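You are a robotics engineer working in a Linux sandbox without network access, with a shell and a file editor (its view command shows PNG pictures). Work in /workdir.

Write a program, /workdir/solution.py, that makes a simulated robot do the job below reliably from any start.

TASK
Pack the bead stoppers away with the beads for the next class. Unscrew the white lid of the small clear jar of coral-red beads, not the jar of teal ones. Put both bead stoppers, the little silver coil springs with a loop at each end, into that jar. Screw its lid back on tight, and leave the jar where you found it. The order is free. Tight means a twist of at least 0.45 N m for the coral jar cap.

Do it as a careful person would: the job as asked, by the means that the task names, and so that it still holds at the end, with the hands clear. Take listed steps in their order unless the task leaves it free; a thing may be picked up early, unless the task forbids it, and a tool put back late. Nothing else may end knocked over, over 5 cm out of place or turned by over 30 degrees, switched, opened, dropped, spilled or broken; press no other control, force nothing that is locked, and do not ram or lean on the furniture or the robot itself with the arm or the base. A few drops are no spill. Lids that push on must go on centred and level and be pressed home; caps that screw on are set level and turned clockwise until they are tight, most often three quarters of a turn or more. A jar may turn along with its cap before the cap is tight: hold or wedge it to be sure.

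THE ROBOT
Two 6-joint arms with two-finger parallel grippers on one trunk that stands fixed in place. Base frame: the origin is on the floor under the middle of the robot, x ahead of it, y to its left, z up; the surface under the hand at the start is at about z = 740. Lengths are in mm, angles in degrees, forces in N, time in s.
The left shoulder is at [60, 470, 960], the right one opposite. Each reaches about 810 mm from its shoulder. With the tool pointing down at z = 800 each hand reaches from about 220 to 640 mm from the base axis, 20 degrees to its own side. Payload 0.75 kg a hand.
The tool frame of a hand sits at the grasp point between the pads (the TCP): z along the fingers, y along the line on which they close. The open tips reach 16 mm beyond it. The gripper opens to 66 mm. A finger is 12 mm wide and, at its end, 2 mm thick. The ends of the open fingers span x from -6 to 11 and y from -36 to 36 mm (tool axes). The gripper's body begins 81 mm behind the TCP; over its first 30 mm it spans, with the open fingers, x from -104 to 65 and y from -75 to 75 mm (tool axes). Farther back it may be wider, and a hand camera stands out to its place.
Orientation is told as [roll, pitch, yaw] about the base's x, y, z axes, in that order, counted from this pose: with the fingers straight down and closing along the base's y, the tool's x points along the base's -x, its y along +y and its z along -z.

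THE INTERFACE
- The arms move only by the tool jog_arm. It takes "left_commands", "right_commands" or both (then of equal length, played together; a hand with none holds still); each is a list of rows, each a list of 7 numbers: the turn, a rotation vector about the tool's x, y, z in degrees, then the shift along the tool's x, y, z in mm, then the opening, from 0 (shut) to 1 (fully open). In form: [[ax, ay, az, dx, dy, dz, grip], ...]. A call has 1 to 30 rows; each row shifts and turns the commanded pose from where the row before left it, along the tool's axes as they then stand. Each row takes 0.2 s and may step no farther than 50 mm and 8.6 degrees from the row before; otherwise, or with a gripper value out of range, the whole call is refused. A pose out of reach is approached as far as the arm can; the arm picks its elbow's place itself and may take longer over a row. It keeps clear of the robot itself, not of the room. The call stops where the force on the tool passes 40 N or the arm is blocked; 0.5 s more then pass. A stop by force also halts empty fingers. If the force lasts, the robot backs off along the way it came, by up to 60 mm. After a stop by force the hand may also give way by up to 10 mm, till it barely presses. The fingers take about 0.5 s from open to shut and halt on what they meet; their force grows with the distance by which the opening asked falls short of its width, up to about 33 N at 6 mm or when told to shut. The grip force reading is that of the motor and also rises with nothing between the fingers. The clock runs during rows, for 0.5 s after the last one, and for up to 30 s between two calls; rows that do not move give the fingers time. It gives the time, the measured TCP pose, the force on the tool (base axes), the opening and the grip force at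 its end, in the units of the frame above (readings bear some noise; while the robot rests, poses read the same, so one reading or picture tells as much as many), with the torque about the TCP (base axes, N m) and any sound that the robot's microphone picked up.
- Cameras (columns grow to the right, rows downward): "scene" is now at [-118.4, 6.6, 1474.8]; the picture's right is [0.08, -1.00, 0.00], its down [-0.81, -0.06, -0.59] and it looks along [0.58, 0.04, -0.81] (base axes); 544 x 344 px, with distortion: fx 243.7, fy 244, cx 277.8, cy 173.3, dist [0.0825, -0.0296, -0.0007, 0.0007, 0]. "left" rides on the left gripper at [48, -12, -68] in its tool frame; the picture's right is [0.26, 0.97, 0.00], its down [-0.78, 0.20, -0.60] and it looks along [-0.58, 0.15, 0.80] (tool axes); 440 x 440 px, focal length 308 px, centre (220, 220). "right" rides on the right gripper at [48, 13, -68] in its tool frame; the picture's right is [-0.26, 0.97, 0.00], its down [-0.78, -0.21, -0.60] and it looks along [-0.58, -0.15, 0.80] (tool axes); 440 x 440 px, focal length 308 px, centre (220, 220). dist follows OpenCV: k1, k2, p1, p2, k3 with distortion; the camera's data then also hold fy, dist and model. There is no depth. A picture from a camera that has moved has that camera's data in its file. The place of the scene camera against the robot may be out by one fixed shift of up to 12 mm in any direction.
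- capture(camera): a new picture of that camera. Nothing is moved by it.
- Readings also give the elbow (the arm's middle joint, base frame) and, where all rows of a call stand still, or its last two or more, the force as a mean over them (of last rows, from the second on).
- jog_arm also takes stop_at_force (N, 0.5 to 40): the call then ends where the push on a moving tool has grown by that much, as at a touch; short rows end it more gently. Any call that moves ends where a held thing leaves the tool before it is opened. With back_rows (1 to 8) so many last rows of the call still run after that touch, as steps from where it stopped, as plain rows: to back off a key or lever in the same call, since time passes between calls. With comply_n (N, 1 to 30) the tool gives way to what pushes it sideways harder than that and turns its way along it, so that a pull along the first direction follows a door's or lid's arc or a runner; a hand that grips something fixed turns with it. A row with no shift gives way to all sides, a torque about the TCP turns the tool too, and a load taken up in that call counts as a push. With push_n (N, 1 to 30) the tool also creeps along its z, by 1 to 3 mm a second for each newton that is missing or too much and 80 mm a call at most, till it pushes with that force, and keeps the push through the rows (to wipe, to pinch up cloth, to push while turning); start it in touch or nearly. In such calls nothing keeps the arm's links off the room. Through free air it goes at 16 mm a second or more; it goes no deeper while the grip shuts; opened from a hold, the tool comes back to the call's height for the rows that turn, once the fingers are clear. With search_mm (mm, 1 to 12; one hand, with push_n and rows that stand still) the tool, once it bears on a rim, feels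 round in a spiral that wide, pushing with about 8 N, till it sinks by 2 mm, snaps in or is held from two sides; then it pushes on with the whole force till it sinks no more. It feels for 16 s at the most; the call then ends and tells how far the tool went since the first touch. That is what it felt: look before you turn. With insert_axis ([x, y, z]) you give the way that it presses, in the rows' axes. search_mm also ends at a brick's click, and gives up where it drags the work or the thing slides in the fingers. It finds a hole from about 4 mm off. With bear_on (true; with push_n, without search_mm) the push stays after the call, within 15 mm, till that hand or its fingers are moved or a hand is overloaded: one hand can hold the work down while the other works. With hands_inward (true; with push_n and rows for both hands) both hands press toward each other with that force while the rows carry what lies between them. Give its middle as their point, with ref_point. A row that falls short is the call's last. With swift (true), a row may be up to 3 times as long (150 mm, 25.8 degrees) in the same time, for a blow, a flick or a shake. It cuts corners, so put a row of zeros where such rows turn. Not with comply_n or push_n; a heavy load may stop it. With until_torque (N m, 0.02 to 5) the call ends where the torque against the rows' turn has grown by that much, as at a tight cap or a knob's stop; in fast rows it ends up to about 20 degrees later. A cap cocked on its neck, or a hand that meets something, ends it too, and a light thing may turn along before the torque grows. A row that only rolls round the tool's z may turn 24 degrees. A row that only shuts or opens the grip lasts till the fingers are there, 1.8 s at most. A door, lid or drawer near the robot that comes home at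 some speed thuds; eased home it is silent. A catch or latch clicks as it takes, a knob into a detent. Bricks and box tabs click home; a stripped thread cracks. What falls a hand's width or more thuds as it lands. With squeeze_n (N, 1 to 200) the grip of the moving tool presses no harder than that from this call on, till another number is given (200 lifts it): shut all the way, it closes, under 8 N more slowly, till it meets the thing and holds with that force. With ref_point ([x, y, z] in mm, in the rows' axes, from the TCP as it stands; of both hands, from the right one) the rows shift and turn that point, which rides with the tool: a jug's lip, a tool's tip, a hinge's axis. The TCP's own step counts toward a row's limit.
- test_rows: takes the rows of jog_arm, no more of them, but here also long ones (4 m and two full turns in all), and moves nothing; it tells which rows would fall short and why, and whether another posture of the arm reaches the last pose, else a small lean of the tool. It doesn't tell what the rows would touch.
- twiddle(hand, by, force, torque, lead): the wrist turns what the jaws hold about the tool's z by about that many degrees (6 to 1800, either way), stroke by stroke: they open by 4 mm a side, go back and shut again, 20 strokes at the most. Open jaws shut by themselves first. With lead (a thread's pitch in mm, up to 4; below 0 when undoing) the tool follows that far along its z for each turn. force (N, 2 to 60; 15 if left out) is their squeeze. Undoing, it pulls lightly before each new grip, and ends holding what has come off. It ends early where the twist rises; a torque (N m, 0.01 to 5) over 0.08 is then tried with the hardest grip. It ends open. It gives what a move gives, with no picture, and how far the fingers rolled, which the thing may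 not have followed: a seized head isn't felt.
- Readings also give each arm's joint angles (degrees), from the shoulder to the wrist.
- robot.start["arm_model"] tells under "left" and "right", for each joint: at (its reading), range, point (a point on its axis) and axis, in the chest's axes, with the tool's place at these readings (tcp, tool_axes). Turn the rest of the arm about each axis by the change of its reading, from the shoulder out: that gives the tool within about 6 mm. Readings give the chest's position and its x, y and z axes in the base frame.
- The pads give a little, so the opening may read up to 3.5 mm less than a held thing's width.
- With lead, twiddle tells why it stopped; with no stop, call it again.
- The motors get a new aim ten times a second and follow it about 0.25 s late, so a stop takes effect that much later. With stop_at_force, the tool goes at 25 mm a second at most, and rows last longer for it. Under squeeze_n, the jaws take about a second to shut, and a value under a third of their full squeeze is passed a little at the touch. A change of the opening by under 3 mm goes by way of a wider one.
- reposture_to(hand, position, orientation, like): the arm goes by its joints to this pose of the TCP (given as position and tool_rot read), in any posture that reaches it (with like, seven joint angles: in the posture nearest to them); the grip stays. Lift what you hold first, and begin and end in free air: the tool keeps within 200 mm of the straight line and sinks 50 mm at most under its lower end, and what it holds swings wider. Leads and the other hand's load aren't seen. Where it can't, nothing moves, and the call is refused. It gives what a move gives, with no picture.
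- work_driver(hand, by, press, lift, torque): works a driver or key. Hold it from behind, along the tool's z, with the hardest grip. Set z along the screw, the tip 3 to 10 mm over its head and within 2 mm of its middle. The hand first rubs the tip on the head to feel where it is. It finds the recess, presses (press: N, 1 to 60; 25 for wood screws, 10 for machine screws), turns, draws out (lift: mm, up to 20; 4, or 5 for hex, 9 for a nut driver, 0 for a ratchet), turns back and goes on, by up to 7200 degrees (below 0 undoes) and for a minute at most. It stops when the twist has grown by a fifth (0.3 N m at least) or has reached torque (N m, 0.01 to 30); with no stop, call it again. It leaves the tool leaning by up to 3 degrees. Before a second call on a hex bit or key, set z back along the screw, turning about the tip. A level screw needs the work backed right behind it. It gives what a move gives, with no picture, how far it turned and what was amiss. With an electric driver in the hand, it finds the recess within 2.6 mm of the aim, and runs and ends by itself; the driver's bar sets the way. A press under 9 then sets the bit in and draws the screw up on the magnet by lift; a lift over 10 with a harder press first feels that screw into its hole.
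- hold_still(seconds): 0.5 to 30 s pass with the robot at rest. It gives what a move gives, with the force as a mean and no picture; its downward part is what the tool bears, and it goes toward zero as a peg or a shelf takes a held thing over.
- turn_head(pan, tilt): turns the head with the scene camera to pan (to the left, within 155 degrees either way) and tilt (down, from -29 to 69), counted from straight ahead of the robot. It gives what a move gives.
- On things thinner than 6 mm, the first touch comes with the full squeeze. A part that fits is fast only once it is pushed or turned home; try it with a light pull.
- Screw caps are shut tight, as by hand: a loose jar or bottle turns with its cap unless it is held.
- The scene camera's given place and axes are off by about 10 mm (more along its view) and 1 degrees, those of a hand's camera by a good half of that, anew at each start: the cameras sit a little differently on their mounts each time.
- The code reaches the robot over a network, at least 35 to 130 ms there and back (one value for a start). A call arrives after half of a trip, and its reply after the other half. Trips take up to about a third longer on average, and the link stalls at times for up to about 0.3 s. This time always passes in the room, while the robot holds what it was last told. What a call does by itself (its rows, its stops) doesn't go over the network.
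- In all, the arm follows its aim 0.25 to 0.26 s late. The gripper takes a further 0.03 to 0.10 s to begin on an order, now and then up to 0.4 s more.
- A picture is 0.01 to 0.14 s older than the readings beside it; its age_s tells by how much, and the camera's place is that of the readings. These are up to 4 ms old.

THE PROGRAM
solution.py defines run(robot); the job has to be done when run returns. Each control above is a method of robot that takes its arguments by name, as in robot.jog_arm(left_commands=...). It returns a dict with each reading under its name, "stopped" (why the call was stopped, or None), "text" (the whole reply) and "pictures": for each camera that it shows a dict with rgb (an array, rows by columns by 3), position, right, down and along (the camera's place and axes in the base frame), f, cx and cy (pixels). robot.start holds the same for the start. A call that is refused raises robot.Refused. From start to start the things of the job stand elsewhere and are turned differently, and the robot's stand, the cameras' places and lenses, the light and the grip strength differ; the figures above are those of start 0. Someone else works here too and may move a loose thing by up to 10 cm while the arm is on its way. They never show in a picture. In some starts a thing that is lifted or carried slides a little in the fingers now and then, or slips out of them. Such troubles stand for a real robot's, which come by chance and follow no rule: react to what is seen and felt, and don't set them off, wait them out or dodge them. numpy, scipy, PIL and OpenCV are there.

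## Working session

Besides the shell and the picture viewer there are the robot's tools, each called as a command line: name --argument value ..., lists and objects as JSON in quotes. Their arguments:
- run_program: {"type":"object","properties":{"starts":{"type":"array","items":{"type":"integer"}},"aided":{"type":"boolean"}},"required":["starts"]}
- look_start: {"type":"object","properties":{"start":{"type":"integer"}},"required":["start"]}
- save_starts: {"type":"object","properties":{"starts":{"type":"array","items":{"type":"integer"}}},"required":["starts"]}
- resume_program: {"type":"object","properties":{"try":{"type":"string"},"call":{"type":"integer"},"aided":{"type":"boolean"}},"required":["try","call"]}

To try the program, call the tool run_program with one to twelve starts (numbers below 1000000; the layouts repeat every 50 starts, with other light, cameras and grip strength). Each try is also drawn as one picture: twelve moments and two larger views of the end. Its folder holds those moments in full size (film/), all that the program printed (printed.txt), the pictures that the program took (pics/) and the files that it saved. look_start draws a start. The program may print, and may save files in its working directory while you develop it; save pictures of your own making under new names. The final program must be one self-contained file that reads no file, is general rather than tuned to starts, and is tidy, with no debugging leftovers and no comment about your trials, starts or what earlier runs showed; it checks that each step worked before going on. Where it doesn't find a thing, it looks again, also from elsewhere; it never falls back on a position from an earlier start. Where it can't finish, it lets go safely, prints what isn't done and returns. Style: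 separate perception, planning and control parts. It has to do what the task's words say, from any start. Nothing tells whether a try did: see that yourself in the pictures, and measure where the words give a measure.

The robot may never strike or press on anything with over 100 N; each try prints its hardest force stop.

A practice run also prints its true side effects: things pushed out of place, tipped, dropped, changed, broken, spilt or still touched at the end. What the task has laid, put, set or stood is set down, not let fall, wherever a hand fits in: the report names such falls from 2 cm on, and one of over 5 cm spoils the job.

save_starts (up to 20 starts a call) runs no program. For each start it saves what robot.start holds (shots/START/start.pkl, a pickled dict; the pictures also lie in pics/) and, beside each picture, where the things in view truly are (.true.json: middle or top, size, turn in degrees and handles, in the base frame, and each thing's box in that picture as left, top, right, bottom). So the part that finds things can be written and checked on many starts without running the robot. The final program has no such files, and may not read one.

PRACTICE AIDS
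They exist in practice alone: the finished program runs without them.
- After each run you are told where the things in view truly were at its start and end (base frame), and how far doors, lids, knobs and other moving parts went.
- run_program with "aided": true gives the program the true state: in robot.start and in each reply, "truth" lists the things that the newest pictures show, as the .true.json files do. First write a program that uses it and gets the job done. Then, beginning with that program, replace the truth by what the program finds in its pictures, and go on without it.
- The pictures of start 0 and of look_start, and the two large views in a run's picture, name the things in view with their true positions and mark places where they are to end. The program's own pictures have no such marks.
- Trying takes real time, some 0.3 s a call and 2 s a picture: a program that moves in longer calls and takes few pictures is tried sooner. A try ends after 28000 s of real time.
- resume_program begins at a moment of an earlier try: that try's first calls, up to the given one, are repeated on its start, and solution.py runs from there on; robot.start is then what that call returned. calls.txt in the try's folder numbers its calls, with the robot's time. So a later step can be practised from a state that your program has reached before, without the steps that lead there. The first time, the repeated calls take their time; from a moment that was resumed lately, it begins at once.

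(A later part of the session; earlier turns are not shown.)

resume_program --try "076_start303" --call 189 --aided true

```text
start 303: the program ran to its end; ended at 342 s after 62 calls; force stops 0; side effects: jar coral is still touched; jar coral/cap is still touched; picture: runs/077_start303/film.png
truly, at the start (base frame, mm): coral bead jar middle [350.0, -150.0, 836.0], turned -90.0 degrees; spring bead stopper middle [283.0, 146.0, 745.0], turned -80.0 degrees; spring bead stopper middle [382.0, 174.0, 745.0], turned -154.0 degrees; coral jar cap middle [350.0, -150.0, 869.0], turned -90.0 degrees; acrylic block middle [350.0, -150.0, 770.0], turned -90.0 degrees; oval resin pendant middle [530.0, -170.0, 742.0], turned -90.0 degrees; round resin pendant middle [530.0, -110.0, 742.0], turned -90.0 degrees; silver signet ring middle [500.0, 10.0, 744.0], turned -90.0 degrees; hand mirror middle [585.0, -315.0, 746.0], turned 0.0 degrees; silver band ring middle [500.0, 50.0, 742.0], turned -90.0 degrees
truly, at the end (base frame, mm): coral bead jar middle [348.0, -153.0, 838.0], turned -89.0 degrees; spring bead stopper middle [347.0, -157.0, 836.0], turned -61.0 degrees; spring bead stopper middle [352.0, -147.0, 839.0], turned 125.0 degrees; coral jar cap middle [349.0, -154.0, 872.0], turned 49.0 degrees; acrylic block middle [350.0, -150.0, 770.0], turned -90.0 degrees; oval resin pendant middle [530.0, -170.0, 742.0], turned -90.0 degrees; round resin pendant middle [530.0, -110.0, 742.0], turned -90.0 degrees; silver signet ring middle [500.0, 10.0, 744.0], turned -90.0 degrees; silver bangle middle [570.0, 30.0, 743.0], turned -90.0 degrees; hand mirror middle [585.0, -315.0, 746.0], turned 0.0 degrees; repair dish middle [540.0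, 160.0, 752.0], turned -90.0 degrees; cleaner start key middle [664.0, 94.0, 783.0], slid to -0.0 (shut 0.0, open 2.0); lamp tray middle [765.0, -160.0, 759.0], slid to 0.0 (shut 0.0, open 100.0); bead scale middle [585.0, -510.0, 749.0], turned -90.0 degrees
truly, parts that move: turntable key slides from 0 (shut) to 2 (open) mm: -0 at the start, -0 to -0 on the way, -0 at the end; lamp timer key slides from 0 (shut) to 2 (open) mm: -0 at the start, -0 to -0 on the way, -0 at the end; cleaner start key slides from 0 (shut) to 2 (open) mm: -0 at the start, -0 to -0 on the way, -0 at the end; lamp tray slides from 0 (shut) to 100 (open) mm: 0 at the start, 0 to 0 on the way, 0 at the end
at resume: twist 0.83 wrist 81.2 {'coral bead jar': {}, 'coral jar cap': {}}
1 twist 0.67 wrist 81.2 
2 twist 0.33 wrist 81.1 
3 twist -0.06 wrist 80.9 
4 twist -0.45 wrist 80.7 {'coral bead jar': {}, 'coral jar cap': {}}
5 twist -0.91 wrist 80.4 
6 twist -0.79 wrist 78.9 
7 twist -0.75 wrist 77.1 
8 twist -0.67 wrist 75.1 {'coral bead jar': {}, 'coral jar cap': {}}
9 twist -0.58 wrist 73.4 
10 twist -0.55 wrist 71.6 
11 twist -0.45 wrist 70.2 
12 twist -0.42 wrist 68.3 {'coral bead jar': {}, 'coral jar cap': {}}
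13 twist -0.33 wrist 66.7 
14 twist -0.24 wrist 64.7 
15 twist -0.28 wrist 63.1 
16 twist -0.1 wrist 61.3 {'coral bead jar': {}, 'coral jar cap': {}}
17 twist -0.12 wrist 59.8 
18 twist -0.06 wrist 58.3 
19 twist -0.07 wrist 56.7 
20 twist -0.14 wrist 55.2 {'coral bead jar': {}, 'coral jar cap': {}}
21 twist -0.09 wrist 53.6 
22 twist -0.04 wrist 52.0 
23 twist -0.19 wrist 50.8 
24 twist -0.08 wrist 49.0 {'coral bead jar': {}, 'coral jar cap': {}}
25 twist -0.01 wrist 47.5 
26 twist -0.04 wrist 46.1 
27 twist -0.04 wrist 44.2 
28 twist -0.03 wrist 43.0 {'coral bead jar': {}, 'coral jar cap': {}}
29 twist -0.05 wrist 41.6 
30 twist -0.03 wrist 39.8 
31 twist -0.04 wrist 38.5 
32 twist -0.05 wrist 36.8 {'coral bead jar': {}, 'coral jar cap': {}}
33 twist -0.08 wrist 35.6 
34 twist -0.04 wrist 33.8 
35 twist -0.03 wrist 32.6 
36 twist -0.05 wrist 30.9 {'coral bead jar': {}, 'coral jar cap': {}}
37 twist -0.05 wrist 29.6 
38 twist -0.06 wrist 27.8 
39 twist -0.08 wrist 26.6 
40 twist 0.0 wrist 24.8 {'coral bead jar': {}, 'coral jar cap': {}}
```

```bash
cd /workdir && cp final_v16.py solution.py && md5sum solution.py
```

```text
404b183056d2899691df3665b90dc439  solution.py
```

run_program --starts '[317,318,319,321,322,323,326,327,328,329,330,331]'

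```text
start 317: the program ran to its end; ended at 310 s after 189 calls; force stops 0; side effects: none; picture: runs/078_start317/film.png
truly, at the start (base frame, mm): coral bead jar middle [400.0, -150.0, 836.0], turned -90.0 degrees; spring bead stopper middle [445.0, 188.0, 745.0], turned -15.0 degrees; spring bead stopper middle [464.0, 147.0, 745.0], turned -179.0 degrees; coral jar cap middle [400.0, -150.0, 869.0], turned -90.0 degrees; acrylic block middle [400.0, -150.0, 770.0], turned -90.0 degrees; oval resin pendant middle [580.0, -170.0, 742.0], turned -90.0 degrees; round resin pendant middle [580.0, -110.0, 742.0], turned -90.0 degrees; silver signet ring middle [550.0, 10.0, 744.0], turned -90.0 degrees; silver band ring middle [550.0, 50.0, 742.0], turned -90.0 degrees
truly, at the end (base frame, mm): coral bead jar middle [400.0, -151.0, 836.0], turned -89.0 degrees; spring bead stopper middle [388.0, -158.0, 833.0], turned -70.0 degrees; spring bead stopper middle [404.0, -153.0, 835.0], turned 121.0 degrees; coral jar cap middle [400.0, -151.0, 869.0], turned -28.0 degrees; acrylic block middle [400.0, -150.0, 770.0], turned -90.0 degrees; oval resin pendant middle [580.0, -170.0, 742.0], turned -90.0 degrees; round resin pendant middle [580.0, -110.0, 742.0], turned -90.0 degrees; tool drawer middle [454.0, 92.0, 637.0], slid to 0.0 (shut 0.0, open 340.0); silver bangle middle [620.0, 30.0, 743.0], turned -90.0 degrees; repair dish middle [590.0, 160.0, 752.0], turned -90.0 degrees; hand mirror middle [635.0, -315.0, 746.0], turned 0.0 degrees; cleaner start key middle [714.0, 94.0, 783.0], slid to -0.0 (shut 0.0, open 2.0); lamp timer key middle [810.0, -160.0, 826.0], slid to -0.0 (shut 0.0, open 2.0); packing drawer middle [454.0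, -437.0, 637.0], slid to 0.0 (shut 0.0, open 340.0)
truly, parts that move: bead scale tare button slides from 0 (shut) to 2 (open) mm: -0 at the start, -0 to -0 on the way, -0 at the end; 10 dollar key slides from 0 (shut) to 2 (open) mm: -0 at the start, -0 to -0 on the way, -0 at the end; packing drawer slides from 0 (shut) to 340 (open) mm: 0 at the start, 0 to 0 on the way, 0 at the end; turntable key slides from 0 (shut) to 2 (open) mm: -0 at the start, -0 to -0 on the way, -0 at the end; 25 dollar key slides from 0 (shut) to 2 (open) mm: -0 at the start, -0 to -0 on the way, -0 at the end; tool drawer slides from 0 (shut) to 340 (open) mm: 0 at the start, 0 to 0 on the way, 0 at the end; lamp timer key slides from 0 (shut) to 2 (open) mm: -0 at the start, -0 to -0 on the way, -0 at the end; lamp tray slides from 0 (shut) to 100 (open) mm: 0 at the start, 0 to 0 on the way, 0 at the end
Both stoppers are in the jar and its lid is tight.

start 318: the program ran to its end; ended at 310 s after 183 calls; force stops 0; side effects: none; picture: runs/078_start318/film.png
truly, at the start (base frame, mm): coral bead jar middle [450.0, -100.0, 836.0], turned -90.0 degrees; spring bead stopper middle [432.0, 74.0, 745.0], turned -162.0 degrees; spring bead stopper middle [499.0, 181.0, 745.0], turned -104.0 degrees; coral jar cap middle [450.0, -100.0, 869.0], turned -90.0 degrees; acrylic block middle [450.0, -100.0, 770.0], turned -90.0 degrees
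truly, at the end (base frame, mm): coral bead jar middle [451.0, -100.0, 836.0], turned -84.0 degrees; spring bead stopper middle [460.0, -94.0, 839.0], turned 125.0 degrees; spring bead stopper middle [453.0, -103.0, 835.0], turned -54.0 degrees; coral jar cap middle [451.0, -100.0, 869.0], turned -22.0 degrees; acrylic block middle [450.0, -100.0, 770.0], turned -90.0 degrees; oval resin pendant middle [630.0, -120.0, 742.0], turned -90.0 degrees; round resin pendant middle [630.0, -60.0, 742.0], turned -90.0 degrees; tool drawer middle [504.0, 142.0, 637.0], slid to 0.0 (shut 0.0, open 340.0); silver bangle middle [670.0, 80.0, 743.0], turned -90.0 degrees; repair dish middle [640.0, 210.0, 752.0], turned -90.0 degrees; hand mirror middle [685.0, -265.0, 746.0], turned 0.0 degrees
truly, parts that move: 10 dollar key slides from 0 (shut) to 2 (open) mm: -0 at the start, -0 to -0 on the way, -0 at the end; packing drawer slides from 0 (shut) to 340 (open) mm: 0 at the start, 0 to 0 on the way, 0 at the end; tool drawer slides from 0 (shut) to 340 (open) mm: 0 at the start, 0 to 0 on the way, 0 at the end; bead scale tare button slides from 0 (shut) to 2 (open) mm: -0 at the start, -0 to -0 on the way, -0 at the end; lamp timer key slides from 0 (shut) to 2 (open) mm: -0 at the start, -0 to -0 on the way, -0 at the end; lamp tray slides from 0 (shut) to 100 (open) mm: 0 at the start, 0 to 0 on the way, 0 at the end; cleaner start key slides from 0 (shut) to 2 (open) mm: -0 at the start, -0 to -0 on the way, -0 at the end; turntable plate turns from 0 (shut) to 360 (open) degrees: -0 at the start, -0 to -0 on the way, -0 at the end
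Both stoppers are in the jar and its lid is tight.

start 319: the program ran to its end; ended at 320 s after 184 calls; force stops 0; side effects: none; picture: runs/078_start319/film.png
truly, at the start (base frame, mm): coral bead jar middle [350.0, -150.0, 836.0], turned -90.0 degrees; spring bead stopper middle [248.0, 125.0, 745.0], turned 0.0 degrees; spring bead stopper middle [438.0, 37.0, 745.0], turned -74.0 degrees; coral jar cap middle [350.0, -150.0, 869.0], turned -90.0 degrees; acrylic block middle [350.0, -150.0, 770.0], turned -90.0 degrees; silver band ring middle [500.0, 50.0, 742.0], turned -90.0 degrees; silver signet ring middle [500.0, 10.0, 744.0], turned -90.0 degrees; repair dish middle [540.0, 160.0, 752.0], turned -90.0 degrees; silver bangle middle [570.0, 30.0, 743.0], turned -90.0 degrees; round resin pendant middle [530.0, -110.0, 742.0], turned -90.0 degrees; oval resin pendant middle [530.0, -170.0, 742.0], turned -90.0 degrees
truly, at the end (base frame, mm): coral bead jar middle [353.0, -151.0, 836.0], turned -92.0 degrees; spring bead stopper middle [360.0, -148.0, 838.0], turned -70.0 degrees; spring bead stopper middle [353.0, -154.0, 834.0], turned -65.0 degrees; coral jar cap middle [353.0, -151.0, 869.0], turned -34.0 degrees; acrylic block middle [350.0, -150.0, 770.0], turned -90.0 degrees; oval resin pendant middle [530.0, -170.0, 742.0], turned -90.0 degrees; round resin pendant middle [530.0, -110.0, 742.0], turned -90.0 degrees; silver bangle middle [570.0, 30.0, 743.0], turned -90.0 degrees; repair dish middle [540.0, 160.0, 752.0], turned -90.0 degrees; hand mirror middle [585.0, -315.0, 746.0], turned 0.0 degrees; bead dish middle [515.0, 310.0, 757.0], turned -90.0 degrees
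truly, parts that move: cleaner start key slides from 0 (shut) to 2 (open) mm: -0 at the start, -0 to -0 on the way, -0 at the end; bead scale tare button slides from 0 (shut) to 2 (open) mm: -0 at the start, -0 to -0 on the way, -0 at the end; lamp timer key slides from 0 (shut) to 2 (open) mm: -0 at the start, -0 to -0 on the way, -0 at the end; lamp tray slides from 0 (shut) to 100 (open) mm: 0 at the start, 0 to 0 on the way, 0 at the end; turntable key slides from 0 (shut) to 2 (open) mm: -0 at the start, -0 to -0 on the way, -0 at the end; 10 dollar key slides from 0 (shut) to 2 (open) mm: -0 at the start, -0 to -0 on the way, -0 at the end; 25 dollar key slides from 0 (shut) to 2 (open) mm: -0 at the start, -0 to -0 on the way, -0 at the end; 50 dollar key slides from 0 (shut) to 2 (open) mm: -0 at the start, -0 to -0 on the way, -0 at the end
Both stoppers are in the jar and its lid is tight.

start 321: the program ran to its end; ended at 293 s after 163 calls; force stops 0; side effects: none; picture: runs/078_start321/film.png
truly, at the start (base frame, mm): coral bead jar middle [400.0, -100.0, 836.0], turned -90.0 degrees; spring bead stopper middle [385.0, 136.0, 745.0], turned -152.0 degrees; spring bead stopper middle [427.0, 201.0, 745.0], turned -99.0 degrees; coral jar cap middle [400.0, -100.0, 869.0], turned -90.0 degrees; acrylic block middle [400.0, -100.0, 770.0], turned -90.0 degrees; silver band ring middle [550.0, 100.0, 742.0], turned -90.0 degrees; silver signet ring middle [550.0, 60.0, 744.0], turned -90.0 degrees
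truly, at the end (base frame, mm): coral bead jar middle [397.0, -100.0, 836.0], turned -87.0 degrees; spring bead stopper middle [412.0, -96.0, 840.0], turned 112.0 degrees; spring bead stopper middle [395.0, -105.0, 835.0], turned -71.0 degrees; coral jar cap middle [397.0, -100.0, 869.0], turned -31.0 degrees; acrylic block middle [400.0, -100.0, 770.0], turned -90.0 degrees; oval resin pendant middle [580.0, -120.0, 742.0], turned -90.0 degrees; round resin pendant middle [580.0, -60.0, 742.0], turned -90.0 degrees; tool drawer middle [454.0, 142.0, 637.0], slid to 0.0 (shut 0.0, open 340.0); silver bangle middle [620.0, 80.0, 743.0], turned -90.0 degrees; repair dish middle [590.0, 210.0, 752.0], turned -90.0 degrees; hand mirror middle [635.0, -265.0, 746.0], turned 0.0 degrees; packing drawer middle [454.0, -387.0, 637.0], slid to 0.0 (shut 0.0, open 340.0)
truly, parts that move: tool drawer slides from 0 (shut) to 340 (open) mm: 0 at the start, 0 to 0 on the way, 0 at the end; cleaner start key slides from 0 (shut) to 2 (open) mm: -0 at the start, -0 to -0 on the way, -0 at the end; bead scale tare button slides from 0 (shut) to 2 (open) mm: -0 at the start, -0 to -0 on the way, -0 at the end; 10 dollar key slides from 0 (shut) to 2 (open) mm: -0 at the start, -0 to -0 on the way, -0 at the end; packing drawer slides from 0 (shut) to 340 (open) mm: 0 at the start, 0 to 0 on the way, 0 at the end; lamp timer key slides from 0 (shut) to 2 (open) mm: -0 at the start, -0 to -0 on the way, -0 at the end; lamp tray slides from 0 (shut) to 100 (open) mm: 0 at the start, 0 to 0 on the way, 0 at the end; turntable plate turns from 0 (shut) to 360 (open) degrees: -0 at the start, -0 to -0 on the way, -0 at the end
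Both stoppers are in the jar and its lid is tight.

start 322: the program ran to its end; ended at 311 s after 182 calls; force stops 0; side effects: none; picture: runs/078_start322/film.png
truly, at the start (base frame, mm): coral bead jar middle [400.0, -150.0, 836.0], turned -90.0 degrees; spring bead stopper middle [307.0, 143.0, 745.0], turned -41.0 degrees; spring bead stopper middle [426.0, 81.0, 745.0], turned 135.0 degrees; coral jar cap middle [400.0, -150.0, 869.0], turned -90.0 degrees; acrylic block middle [400.0, -150.0, 770.0], turned -90.0 degrees; oval resin pendant middle [580.0, -170.0, 742.0], turned -90.0 degrees; round resin pendant middle [580.0, -110.0, 742.0], turned -90.0 degrees; silver signet ring middle [550.0, 10.0, 744.0], turned -90.0 degrees
truly, at the end (base frame, mm): coral bead jar middle [400.0, -150.0, 836.0], turned -90.0 degrees; spring bead stopper middle [398.0, -154.0, 834.0], turned -64.0 degrees; spring bead stopper middle [412.0, -147.0, 837.0], turned 112.0 degrees; coral jar cap middle [400.0, -150.0, 869.0], turned -31.0 degrees; acrylic block middle [400.0, -150.0, 770.0], turned -90.0 degrees; oval resin pendant middle [580.0, -170.0, 742.0], turned -90.0 degrees; round resin pendant middle [580.0, -110.0, 742.0], turned -90.0 degrees; tool drawer middle [454.0, 92.0, 637.0], slid to 0.0 (shut 0.0, open 340.0); silver bangle middle [620.0, 30.0, 743.0], turned -90.0 degrees; repair dish middle [590.0, 160.0, 752.0], turned -90.0 degrees; hand mirror middle [635.0, -315.0, 746.0], turned 0.0 degrees; packing drawer middle [454.0, -437.0, 637.0], slid to 0.0 (shut 0.0, open 340.0)
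truly, parts that move: bead scale tare button slides from 0 (shut) to 2 (open) mm: -0 at the start, -0 to -0 on the way, -0 at the end; packing drawer slides from 0 (shut) to 340 (open) mm: 0 at the start, 0 to 0 on the way, 0 at the end; tool drawer slides from 0 (shut) to 340 (open) mm: 0 at the start, 0 to 0 on the way, 0 at the end; lamp timer key slides from 0 (shut) to 2 (open) mm: -0 at the start, -0 to -0 on the way, -0 at the end; lamp tray slides from 0 (shut) to 100 (open) mm: 0 at the start, 0 to 0 on the way, 0 at the end; cleaner start key slides from 0 (shut) to 2 (open) mm: -0 at the start, -0 to -0 on the way, -0 at the end; turntable plate turns from 0 (shut) to 360 (open) degrees: -0 at the start, -0 to -0 on the way, -0 at the end; turntable key slides from 0 (shut) to 2 (open) mm: -0 at the start, -0 to -0 on the way, -0 at the end
Both stoppers are in the jar and its lid is tight.

start 323: the program ran to its end; ended at 317 s after 189 calls; force stops 0; side effects: none; picture: runs/078_start323/film.png
truly, at the start (base frame, mm): coral bead jar middle [400.0, -150.0, 836.0], turned -90.0 degrees; spring bead stopper middle [361.0, 126.0, 745.0], turned 63.0 degrees; spring bead stopper middle [418.0, 74.0, 745.0], turned -116.0 degrees; coral jar cap middle [400.0, -150.0, 869.0], turned -90.0 degrees; acrylic block middle [400.0, -150.0, 770.0], turned -90.0 degrees; oval resin pendant middle [580.0, -170.0, 742.0], turned -90.0 degrees; round resin pendant middle [580.0, -110.0, 742.0], turned -90.0 degrees; silver band ring middle [550.0, 50.0, 742.0], turned -90.0 degrees; silver signet ring middle [550.0, 10.0, 744.0], turned -90.0 degrees; repair dish middle [590.0, 160.0, 752.0], turned -90.0 degrees
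truly, at the end (base frame, mm): coral bead jar middle [400.0, -150.0, 836.0], turned -88.0 degrees; spring bead stopper middle [404.0, -154.0, 837.0], turned 143.0 degrees; spring bead stopper middle [391.0, -153.0, 840.0], turned -78.0 degrees; coral jar cap middle [400.0, -150.0, 869.0], turned -31.0 degrees; acrylic block middle [400.0, -150.0, 770.0], turned -90.0 degrees; oval resin pendant middle [580.0, -170.0, 742.0], turned -90.0 degrees; round resin pendant middle [580.0, -110.0, 742.0], turned -90.0 degrees; tool drawer middle [454.0, 92.0, 637.0], slid to 0.0 (shut 0.0, open 340.0); silver bangle middle [620.0, 30.0, 743.0], turned -90.0 degrees; repair dish middle [590.0, 160.0, 752.0], turned -90.0 degrees; hand mirror middle [635.0, -315.0, 746.0], turned 0.0 degrees; packing drawer middle [454.0, -437.0, 637.0], slid to 0.0 (shut 0.0, open 340.0); bead dish middle [565.0, 310.0, 757.0], turned -90.0 degrees
truly, parts that move: bead scale tare button slides from 0 (shut) to 2 (open) mm: -0 at the start, -0 to -0 on the way, -0 at the end; packing drawer slides from 0 (shut) to 340 (open) mm: 0 at the start, 0 to 0 on the way, 0 at the end; 10 dollar key slides from 0 (shut) to 2 (open) mm: -0 at the start, -0 to -0 on the way, -0 at the end; tool drawer slides from 0 (shut) to 340 (open) mm: 0 at the start, 0 to 0 on the way, 0 at the end; lamp timer key slides from 0 (shut) to 2 (open) mm: -0 at the start, -0 to -0 on the way, -0 at the end; lamp tray slides from 0 (shut) to 100 (open) mm: 0 at the start, 0 to 0 on the way, 0 at the end; cleaner start key slides from 0 (shut) to 2 (open) mm: -0 at the start, -0 to -0 on the way, -0 at the end; turntable plate turns from 0 (shut) to 360 (open) degrees: -0 at the start, -0 to -0 on the way, -0 at the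 end
Both stoppers are in the jar and its lid is tight.

start 326: the program ran to its end; ended at 305 s after 184 calls; force stops 0; side effects: none; picture: runs/078_start326/film.png
truly, at the start (base frame, mm): coral bead jar middle [450.0, -150.0, 836.0], turned -90.0 degrees; spring bead stopper middle [419.0, 115.0, 745.0], turned -73.0 degrees; spring bead stopper middle [507.0, 89.0, 745.0], turned -159.0 degrees; coral jar cap middle [450.0, -150.0, 869.0], turned -90.0 degrees; acrylic block middle [450.0, -150.0, 770.0], turned -90.0 degrees
truly, at the end (base frame, mm): coral bead jar middle [451.0, -147.0, 836.0], turned -84.0 degrees; spring bead stopper middle [444.0, -155.0, 834.0], turned -52.0 degrees; spring bead stopper middle [454.0, -149.0, 835.0], turned 128.0 degrees; coral jar cap middle [451.0, -147.0, 869.0], turned -32.0 degrees; acrylic block middle [450.0, -150.0, 770.0], turned -90.0 degrees; oval resin pendant middle [630.0, -170.0, 742.0], turned -90.0 degrees; round resin pendant middle [630.0, -110.0, 742.0], turned -90.0 degrees; tool drawer middle [504.0, 92.0, 637.0], slid to 0.0 (shut 0.0, open 340.0); silver bangle middle [670.0, 30.0, 743.0], turned -90.0 degrees; repair dish middle [640.0, 160.0, 752.0], turned -90.0 degrees; hand mirror middle [685.0, -315.0, 746.0], turned 0.0 degrees; packing drawer middle [504.0, -437.0, 637.0], slid to 0.0 (shut 0.0, open 340.0)
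truly, parts that move: tool drawer slides from 0 (shut) to 340 (open) mm: 0 at the start, 0 to 0 on the way, 0 at the end; cleaner start key slides from 0 (shut) to 2 (open) mm: -0 at the start, -0 to -0 on the way, -0 at the end; bead scale tare button slides from 0 (shut) to 2 (open) mm: -0 at the start, -0 to -0 on the way, -0 at the end; packing drawer slides from 0 (shut) to 340 (open) mm: 0 at the start, 0 to 0 on the way, 0 at the end; lamp timer key slides from 0 (shut) to 2 (open) mm: -0 at the start, -0 to -0 on the way, -0 at the end; lamp tray slides from 0 (shut) to 100 (open) mm: 0 at the start, 0 to 0 on the way, 0 at the end; turntable plate turns from 0 (shut) to 360 (open) degrees: -0 at the start, -0 to -0 on the way, -0 at the end; cleaner lid turns from 0 (shut) to 100 (open) degrees: -0 at the start, -0 to -0 on the way, -0 at the end
Both stoppers are in the jar and its lid is tight.

start 327: the program ran to its end; ended at 340 s after 208 calls; force stops 0; side effects: none; picture: runs/078_start327/film.png
truly, at the start (base frame, mm): coral bead jar middle [400.0, -150.0, 836.0], turned -90.0 degrees; spring bead stopper middle [356.0, 112.0, 745.0], turned -72.0 degrees; spring bead stopper middle [421.0, 162.0, 745.0], turned -56.0 degrees; coral jar cap middle [400.0, -150.0, 869.0], turned -90.0 degrees; acrylic block middle [400.0, -150.0, 770.0], turned -90.0 degrees; silver band ring middle [550.0, 50.0, 742.0], turned -90.0 degrees; silver signet ring middle [550.0, 10.0, 744.0], turned -90.0 degrees; repair dish middle [590.0, 160.0, 752.0], turned -90.0 degrees
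truly, at the end (base frame, mm): coral bead jar middle [400.0, -151.0, 836.0], turned -88.0 degrees; spring bead stopper middle [405.0, -145.0, 837.0], turned -41.0 degrees; spring bead stopper middle [397.0, -155.0, 834.0], turned -67.0 degrees; coral jar cap middle [400.0, -151.0, 869.0], turned -26.0 degrees; acrylic block middle [400.0, -150.0, 770.0], turned -90.0 degrees; silver signet ring middle [550.0, 10.0, 744.0], turned -90.0 degrees; silver band ring middle [550.0, 50.0, 742.0], turned -90.0 degrees; oval resin pendant middle [580.0, -170.0, 742.0], turned -90.0 degrees; round resin pendant middle [580.0, -110.0, 742.0], turned -90.0 degrees; tool drawer middle [454.0, 92.0, 637.0], slid to 0.0 (shut 0.0, open 340.0); silver bangle middle [620.0, 30.0, 743.0], turned -90.0 degrees; repair dish middle [590.0, 160.0, 752.0], turned -90.0 degrees; hand mirror middle [635.0, -315.0, 746.0], turned 0.0 degrees; cleaner start key middle [714.0, 94.0, 783.0], slid to -0.0 (shut 0.0, open 2.0); packing drawer middle [454.0, -437.0, 637.0], slid to 0.0 (shut 0.0, open 340.0); bead dish middle [565.0, 310.0, 757.0], turned -90.0 degrees
truly, parts that move: tool drawer slides from 0 (shut) to 340 (open) mm: 0 at the start, 0 to 0 on the way, 0 at the end; cleaner start key slides from 0 (shut) to 2 (open) mm: -0 at the start, -0 to -0 on the way, -0 at the end; bead scale tare button slides from 0 (shut) to 2 (open) mm: -0 at the start, -0 to -0 on the way, -0 at the end; packing drawer slides from 0 (shut) to 340 (open) mm: 0 at the start, 0 to 0 on the way, 0 at the end; lamp timer key slides from 0 (shut) to 2 (open) mm: -0 at the start, -0 to -0 on the way, -0 at the end; lamp tray slides from 0 (shut) to 100 (open) mm: 0 at the start, 0 to 0 on the way, 0 at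 the end; turntable key slides from 0 (shut) to 2 (open) mm: -0 at the start, -0 to -0 on the way, -0 at the end
Both stoppers are in the jar and its lid is tight.

start 328: the program ran to its end; ended at 294 s after 172 calls; force stops 0; side effects: none; picture: runs/078_start328/film.png
truly, at the start (base frame, mm): coral bead jar middle [400.0, -100.0, 836.0], turned -90.0 degrees; spring bead stopper middle [393.0, 174.0, 745.0], turned -174.0 degrees; spring bead stopper middle [483.0, 105.0, 745.0], turned -108.0 degrees; coral jar cap middle [400.0, -100.0, 869.0], turned -90.0 degrees; acrylic block middle [400.0, -100.0, 770.0], turned -90.0 degrees; oval resin pendant middle [580.0, -120.0, 742.0], turned -90.0 degrees; round resin pendant middle [580.0, -60.0, 742.0], turned -90.0 degrees; silver band ring middle [550.0, 100.0, 742.0], turned -90.0 degrees; silver signet ring middle [550.0, 60.0, 744.0], turned -90.0 degrees
truly, at the end (base frame, mm): coral bead jar middle [396.0, -99.0, 836.0], turned -82.0 degrees; spring bead stopper middle [400.0, -101.0, 835.0], turned 131.0 degrees; spring bead stopper middle [389.0, -105.0, 834.0], turned -52.0 degrees; coral jar cap middle [396.0, -99.0, 869.0], turned -28.0 degrees; acrylic block middle [400.0, -100.0, 770.0], turned -90.0 degrees; oval resin pendant middle [580.0, -120.0, 742.0], turned -90.0 degrees; round resin pendant middle [580.0, -60.0, 742.0], turned -90.0 degrees; tool drawer middle [454.0, 142.0, 637.0], slid to 0.0 (shut 0.0, open 340.0); silver bangle middle [620.0, 80.0, 743.0], turned -90.0 degrees; repair dish middle [590.0, 210.0, 752.0], turned -90.0 degrees; hand mirror middle [635.0, -265.0, 746.0], turned 0.0 degrees; packing drawer middle [454.0,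 -387.0, 637.0], slid to 0.0 (shut 0.0, open 340.0)
truly, parts that move: bead scale tare button slides from 0 (shut) to 2 (open) mm: -0 at the start, -0 to -0 on the way, -0 at the end; packing drawer slides from 0 (shut) to 340 (open) mm: 0 at the start, 0 to 0 on the way, 0 at the end; 10 dollar key slides from 0 (shut) to 2 (open) mm: -0 at the start, -0 to -0 on the way, -0 at the end; tool drawer slides from 0 (shut) to 340 (open) mm: 0 at the start, 0 to 0 on the way, 0 at the end; 25 dollar key slides from 0 (shut) to 2 (open) mm: -0 at the start, -0 to -0 on the way, -0 at the end; lamp timer key slides from 0 (shut) to 2 (open) mm: -0 at the start, -0 to -0 on the way, -0 at the end; lamp tray slides from 0 (shut) to 100 (open) mm: 0 at the start, 0 to 0 on the way, 0 at the end; cleaner start key slides from 0 (shut) to 2 (open) mm: -0 at the start, -0 to -0 on the way, -0 at the end
Both stoppers are in the jar and its lid is tight.

start 329: the program ran to its end; ended at 328 s after 191 calls; force stops 0; side effects: none; picture: runs/078_start329/film.png
truly, at the start (base frame, mm): coral bead jar middle [350.0, -100.0, 836.0], turned -90.0 degrees; spring bead stopper middle [314.0, 205.0, 745.0], turned -73.0 degrees; spring bead stopper middle [451.0, 145.0, 745.0], turned -53.0 degrees; coral jar cap middle [350.0, -100.0, 869.0], turned -90.0 degrees; acrylic block middle [350.0, -100.0, 770.0], turned -90.0 degrees; silver band ring middle [500.0, 100.0, 742.0], turned -90.0 degrees; silver signet ring middle [500.0, 60.0, 744.0], turned -90.0 degrees; oval resin pendant middle [530.0, -120.0, 742.0], turned -90.0 degrees; round resin pendant middle [530.0, -60.0, 742.0], turned -90.0 degrees
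truly, at the end (base frame, mm): coral bead jar middle [349.0, -100.0, 836.0], turned -90.0 degrees; spring bead stopper middle [346.0, -105.0, 835.0], turned -72.0 degrees; spring bead stopper middle [355.0, -95.0, 837.0], turned -43.0 degrees; coral jar cap middle [349.0, -100.0, 869.0], turned -32.0 degrees; acrylic block middle [350.0, -100.0, 770.0], turned -90.0 degrees; oval resin pendant middle [530.0, -120.0, 742.0], turned -90.0 degrees; round resin pendant middle [530.0, -60.0, 742.0], turned -90.0 degrees; silver bangle middle [570.0, 80.0, 743.0], turned -90.0 degrees; repair dish middle [540.0, 210.0, 752.0], turned -90.0 degrees; hand mirror middle [585.0, -265.0, 746.0], turned 0.0 degrees
truly, parts that move: bead scale tare button slides from 0 (shut) to 2 (open) mm: -0 at the start, -0 to -0 on the way, -0 at the end; turntable key slides from 0 (shut) to 2 (open) mm: -0 at the start, -0 to -0 on the way, -0 at the end; 10 dollar key slides from 0 (shut) to 2 (open) mm: -0 at the start, -0 to -0 on the way, -0 at the end; cleaner start key slides from 0 (shut) to 2 (open) mm: -0 at the start, -0 to -0 on the way, -0 at the end; lamp timer key slides from 0 (shut) to 2 (open) mm: -0 at the start, -0 to -0 on the way, -0 at the end; lamp tray slides from 0 (shut) to 100 (open) mm: 0 at the start, 0 to 0 on the way, 0 at the end; turntable plate turns from 0 (shut) to 360 (open) degrees: -0 at the start, -0 to -0 on the way, -0 at the end; 25 dollar key slides from 0 (shut) to 2 (open) mm: -0 at the start, -0 to -0 on the way, -0 at the end
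Both stoppers are in the jar and its lid is tight.

start 330: the program ran to its end; ended at 326 s after 191 calls; force stops 0; side effects: none; picture: runs/078_start330/film.png
truly, at the start (base frame, mm): coral bead jar middle [350.0, -150.0, 836.0], turned -90.0 degrees; spring bead stopper middle [309.0, 151.0, 745.0], turned -4.0 degrees; spring bead stopper middle [398.0, 64.0, 745.0], turned -116.0 degrees; coral jar cap middle [350.0, -150.0, 869.0], turned -90.0 degrees; acrylic block middle [350.0, -150.0, 770.0], turned -90.0 degrees; silver band ring middle [500.0, 50.0, 742.0], turned -90.0 degrees; silver signet ring middle [500.0, 10.0, 744.0], turned -90.0 degrees; repair dish middle [540.0, 160.0, 752.0], turned -90.0 degrees; silver bangle middle [570.0, 30.0, 743.0], turned -90.0 degrees; bead dish middle [515.0, 310.0, 757.0], turned -90.0 degrees
truly, at the end (base frame, mm): coral bead jar middle [349.0, -153.0, 836.0], turned -90.0 degrees; spring bead stopper middle [348.0, -157.0, 834.0], turned -68.0 degrees; spring bead stopper middle [345.0, -146.0, 840.0], turned -85.0 degrees; coral jar cap middle [349.0, -153.0, 869.0], turned -24.0 degrees; acrylic block middle [350.0, -150.0, 770.0], turned -90.0 degrees; oval resin pendant middle [530.0, -170.0, 742.0], turned -90.0 degrees; round resin pendant middle [530.0, -110.0, 742.0], turned -90.0 degrees; silver bangle middle [570.0, 30.0, 743.0], turned -90.0 degrees; repair dish middle [540.0, 160.0, 752.0], turned -90.0 degrees; hand mirror middle [585.0, -315.0, 746.0], turned 0.0 degrees; cleaner start key middle [664.0, 94.0, 783.0], slid to -0.0 (shut 0.0, open 2.0); lamp timer key middle [760.0, -160.0, 826.0], slid to -0.0 (shut 0.0, open 2.0); bead dish middle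 [515.0, 310.0, 757.0], turned -90.0 degrees
truly, parts that move: bead scale tare button slides from 0 (shut) to 2 (open) mm: -0 at the start, -0 to -0 on the way, -0 at the end; cleaner start key slides from 0 (shut) to 2 (open) mm: -0 at the start, -0 to -0 on the way, -0 at the end; lamp timer key slides from 0 (shut) to 2 (open) mm: -0 at the start, -0 to -0 on the way, -0 at the end; lamp tray slides from 0 (shut) to 100 (open) mm: 0 at the start, 0 to 0 on the way, 0 at the end; turntable key slides from 0 (shut) to 2 (open) mm: -0 at the start, -0 to -0 on the way, -0 at the end; 10 dollar key slides from 0 (shut) to 2 (open) mm: -0 at the start, -0 to -0 on the way, -0 at the end; 25 dollar key slides from 0 (shut) to 2 (open) mm: -0 at the start, -0 to -0 on the way, -0 at the end
Both stoppers are in the jar and its lid is tight.

start 331: the program ran to its end; ended at 344 s after 205 calls; force stops 0; side effects: none; picture: runs/078_start331/film.png
truly, at the start (base frame, mm): coral bead jar middle [450.0, -150.0, 836.0], turned -90.0 degrees; spring bead stopper middle [454.0, 67.0, 745.0], turned -89.0 degrees; spring bead stopper middle [481.0, 126.0, 745.0], turned 90.0 degrees; coral jar cap middle [450.0, -150.0, 869.0], turned -90.0 degrees; acrylic block middle [450.0, -150.0, 770.0], turned -90.0 degrees; oval resin pendant middle [630.0, -170.0, 742.0], turned -90.0 degrees
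truly, at the end (base frame, mm): coral bead jar middle [445.0, -152.0, 836.0], turned -81.0 degrees; spring bead stopper middle [445.0, -156.0, 836.0], turned -62.0 degrees; spring bead stopper middle [453.0, -146.0, 837.0], turned 126.0 degrees; coral jar cap middle [445.0, -152.0, 869.0], turned -23.0 degrees; acrylic block middle [450.0, -150.0, 770.0], turned -90.0 degrees; oval resin pendant middle [630.0, -170.0, 742.0], turned -90.0 degrees; round resin pendant middle [630.0, -110.0, 742.0], turned -90.0 degrees; tool drawer middle [504.0, 92.0, 637.0], slid to 0.0 (shut 0.0, open 340.0); repair dish middle [640.0, 160.0, 752.0], turned -90.0 degrees; hand mirror middle [685.0, -315.0, 746.0], turned 0.0 degrees; packing drawer middle [504.0, -437.0, 637.0], slid to 0.0 (shut 0.0, open 340.0)
truly, parts that move: tool drawer slides from 0 (shut) to 340 (open) mm: 0 at the start, 0 to 0 on the way, 0 at the end; cleaner start key slides from 0 (shut) to 2 (open) mm: -0 at the start, -0 to -0 on the way, -0 at the end; packing drawer slides from 0 (shut) to 340 (open) mm: 0 at the start, 0 to 0 on the way, 0 at the end; lamp timer key slides from 0 (shut) to 2 (open) mm: -0 at the start, -0 to -0 on the way, -0 at the end; bead scale tare button slides from 0 (shut) to 2 (open) mm: -0 at the start, -0 to -0 on the way, -0 at the end; lamp tray slides from 0 (shut) to 100 (open) mm: 0 at the start, 0 to 0 on the way, 0 at the end; turntable key slides from 0 (shut) to 2 (open) mm: -0 at the start, -0 to -0 on the way, -0 at the end
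Both stoppers are in the jar and its lid is tight.
```

```bash
cd /workdir && md5sum solution.py final_v16.py runs/078_start331/solution.py runs/075_start301/solution.py runs/076_start300/solution.py; for d in runs/078_start*; do echo -n "$d $(grep -c reposture_to $d/calls.txt) "; ls $d/pics/*.png | wc -l; done; echo ---; grep -n -i -E "truth|open\(['\"]|pickle|imwrite|imread|np\.save|np\.load|debug|trial|start [0-9]|TODO" solution.py; grep -n "print(" solution.py; grep -n "^import\|^from" solution.py; cat runs/07[568]_start*/printed.txt | sort | uniq -c
python3 - <<'EOF'
import glob, os, cv2, numpy as np
rows=[]
for d in ('runs/078_start327','runs/078_start331','runs/076_start315','runs/075_start316'):
    fs=[f for f in sorted(glob.glob(d+'/pics/*_left.png'))]
    rs=[int(os.path.basename(f)[:3]) for f in sorted(glob.glob(d+'/pics/*_right.png'))][1:]
    gap=max(range(len(rs)-1), key=lambda i: rs[i+1]-rs[i])
    fs=[f for f in fs if rs[gap]<int(os.path.basename(f)[:3])<rs[gap+1]][1:-2]
    ims=[]
    for f in fs[:20]:
        im=cv2.resize(cv2.imread(f),(150,150),interpolation=cv2.INTER_AREA)
        cv2.putText(im,d[-3:]+':'+os.path.basename(f)[:3],(3,14),0,0.5,(255,0,0),2); ims.append(im)
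    while len(ims)<20: ims.append(np.zeros((150,150,3),np.uint8))
    rows+= [np.hstack(ims[:10]),np.hstack(ims[10:])]
cv2.imwrite('pics/a.png',np.vstack(rows))
EOF
```

```text
404b183056d2899691df3665b90dc439  solution.py
404b183056d2899691df3665b90dc439  final_v16.py
404b183056d2899691df3665b90dc439  runs/078_start331/solution.py
404b183056d2899691df3665b90dc439  runs/075_start301/solution.py
404b183056d2899691df3665b90dc439  runs/076_start300/solution.py
runs/078_start317 4 44
runs/078_start318 4 46
runs/078_start319 4 50
runs/078_start321 4 43
runs/078_start322 4 43
runs/078_start323 4 47
runs/078_start326 4 44
runs/078_start327 4 50
runs/078_start328 4 44
runs/078_start329 4 48
runs/078_start330 4 53
runs/078_start331 4 46
---
1921:            print(f"Stopped: {trouble}.")
1923:    print(f"Not done: {'; '.join(undone)}." if undone else "Both stoppers are in the jar and its lid is tight.")
8:import contextlib
9:import functools
10:import itertools
12:import cv2
13:import numpy as np
14:from scipy.ndimage import map_coordinates
15:from scipy.optimize import least_squares
16:from scipy.spatial.transform import Rotation
     36 Both stoppers are in the jar and its lid is tight.
```

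View /workdir/pics/a.png

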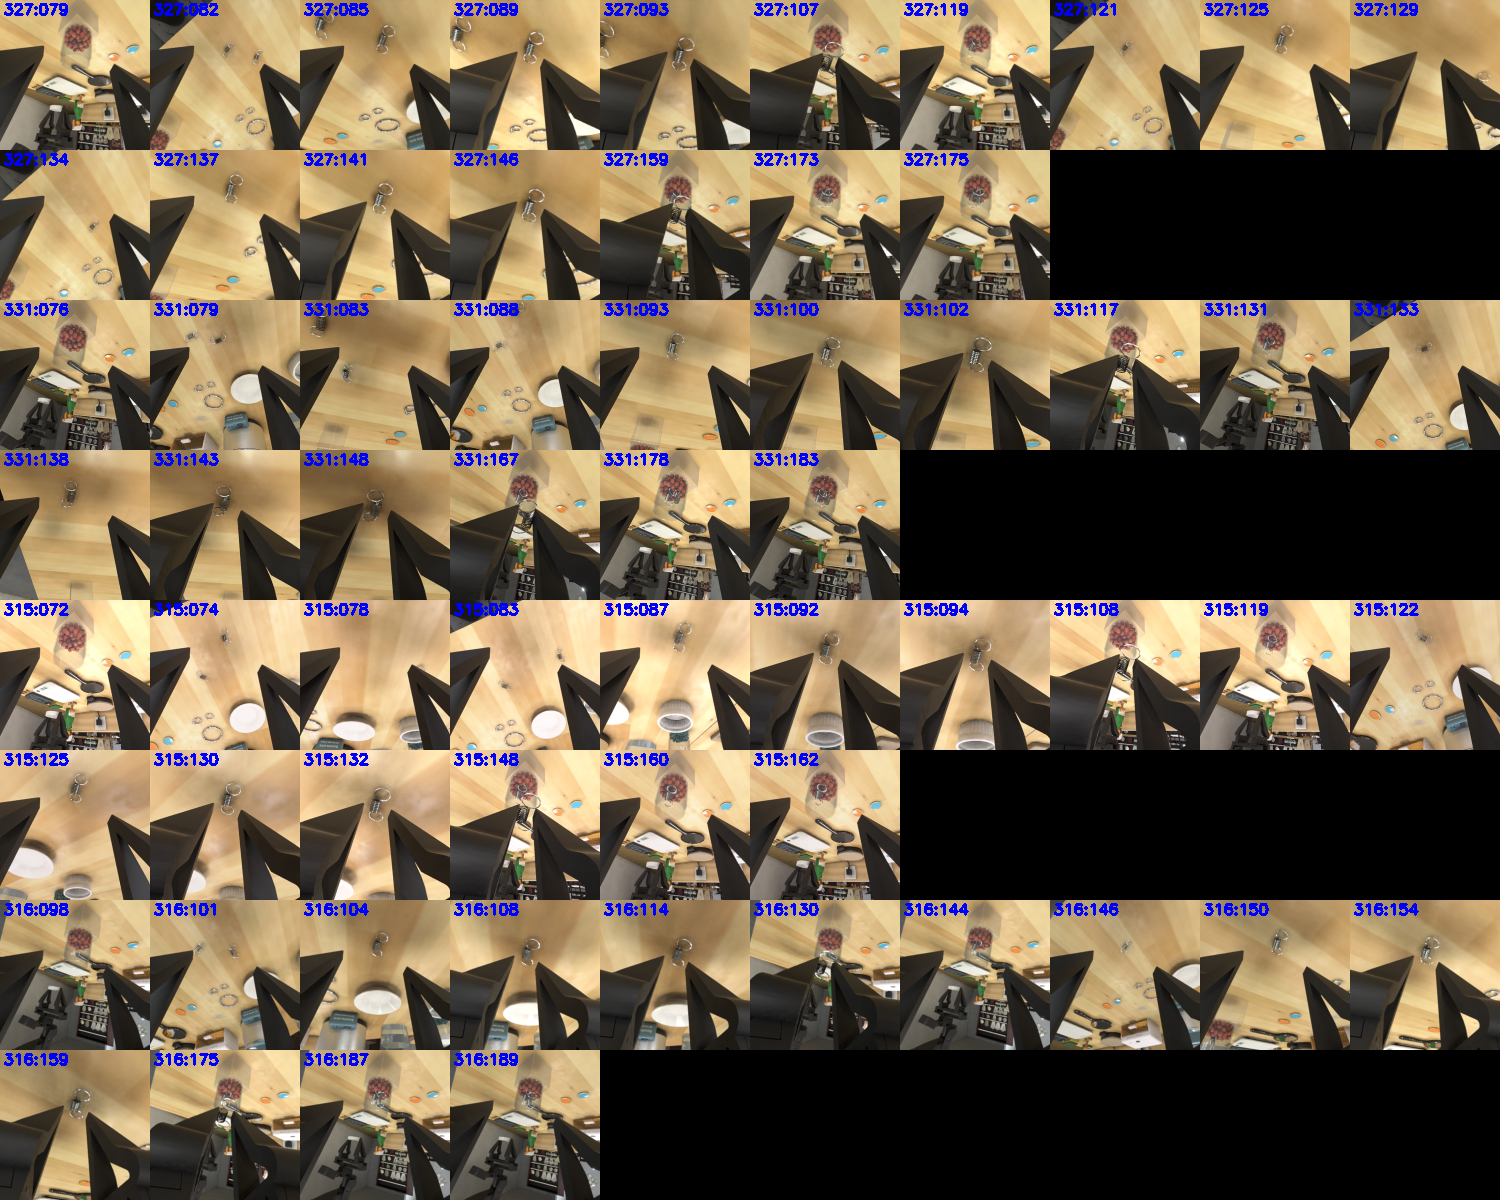

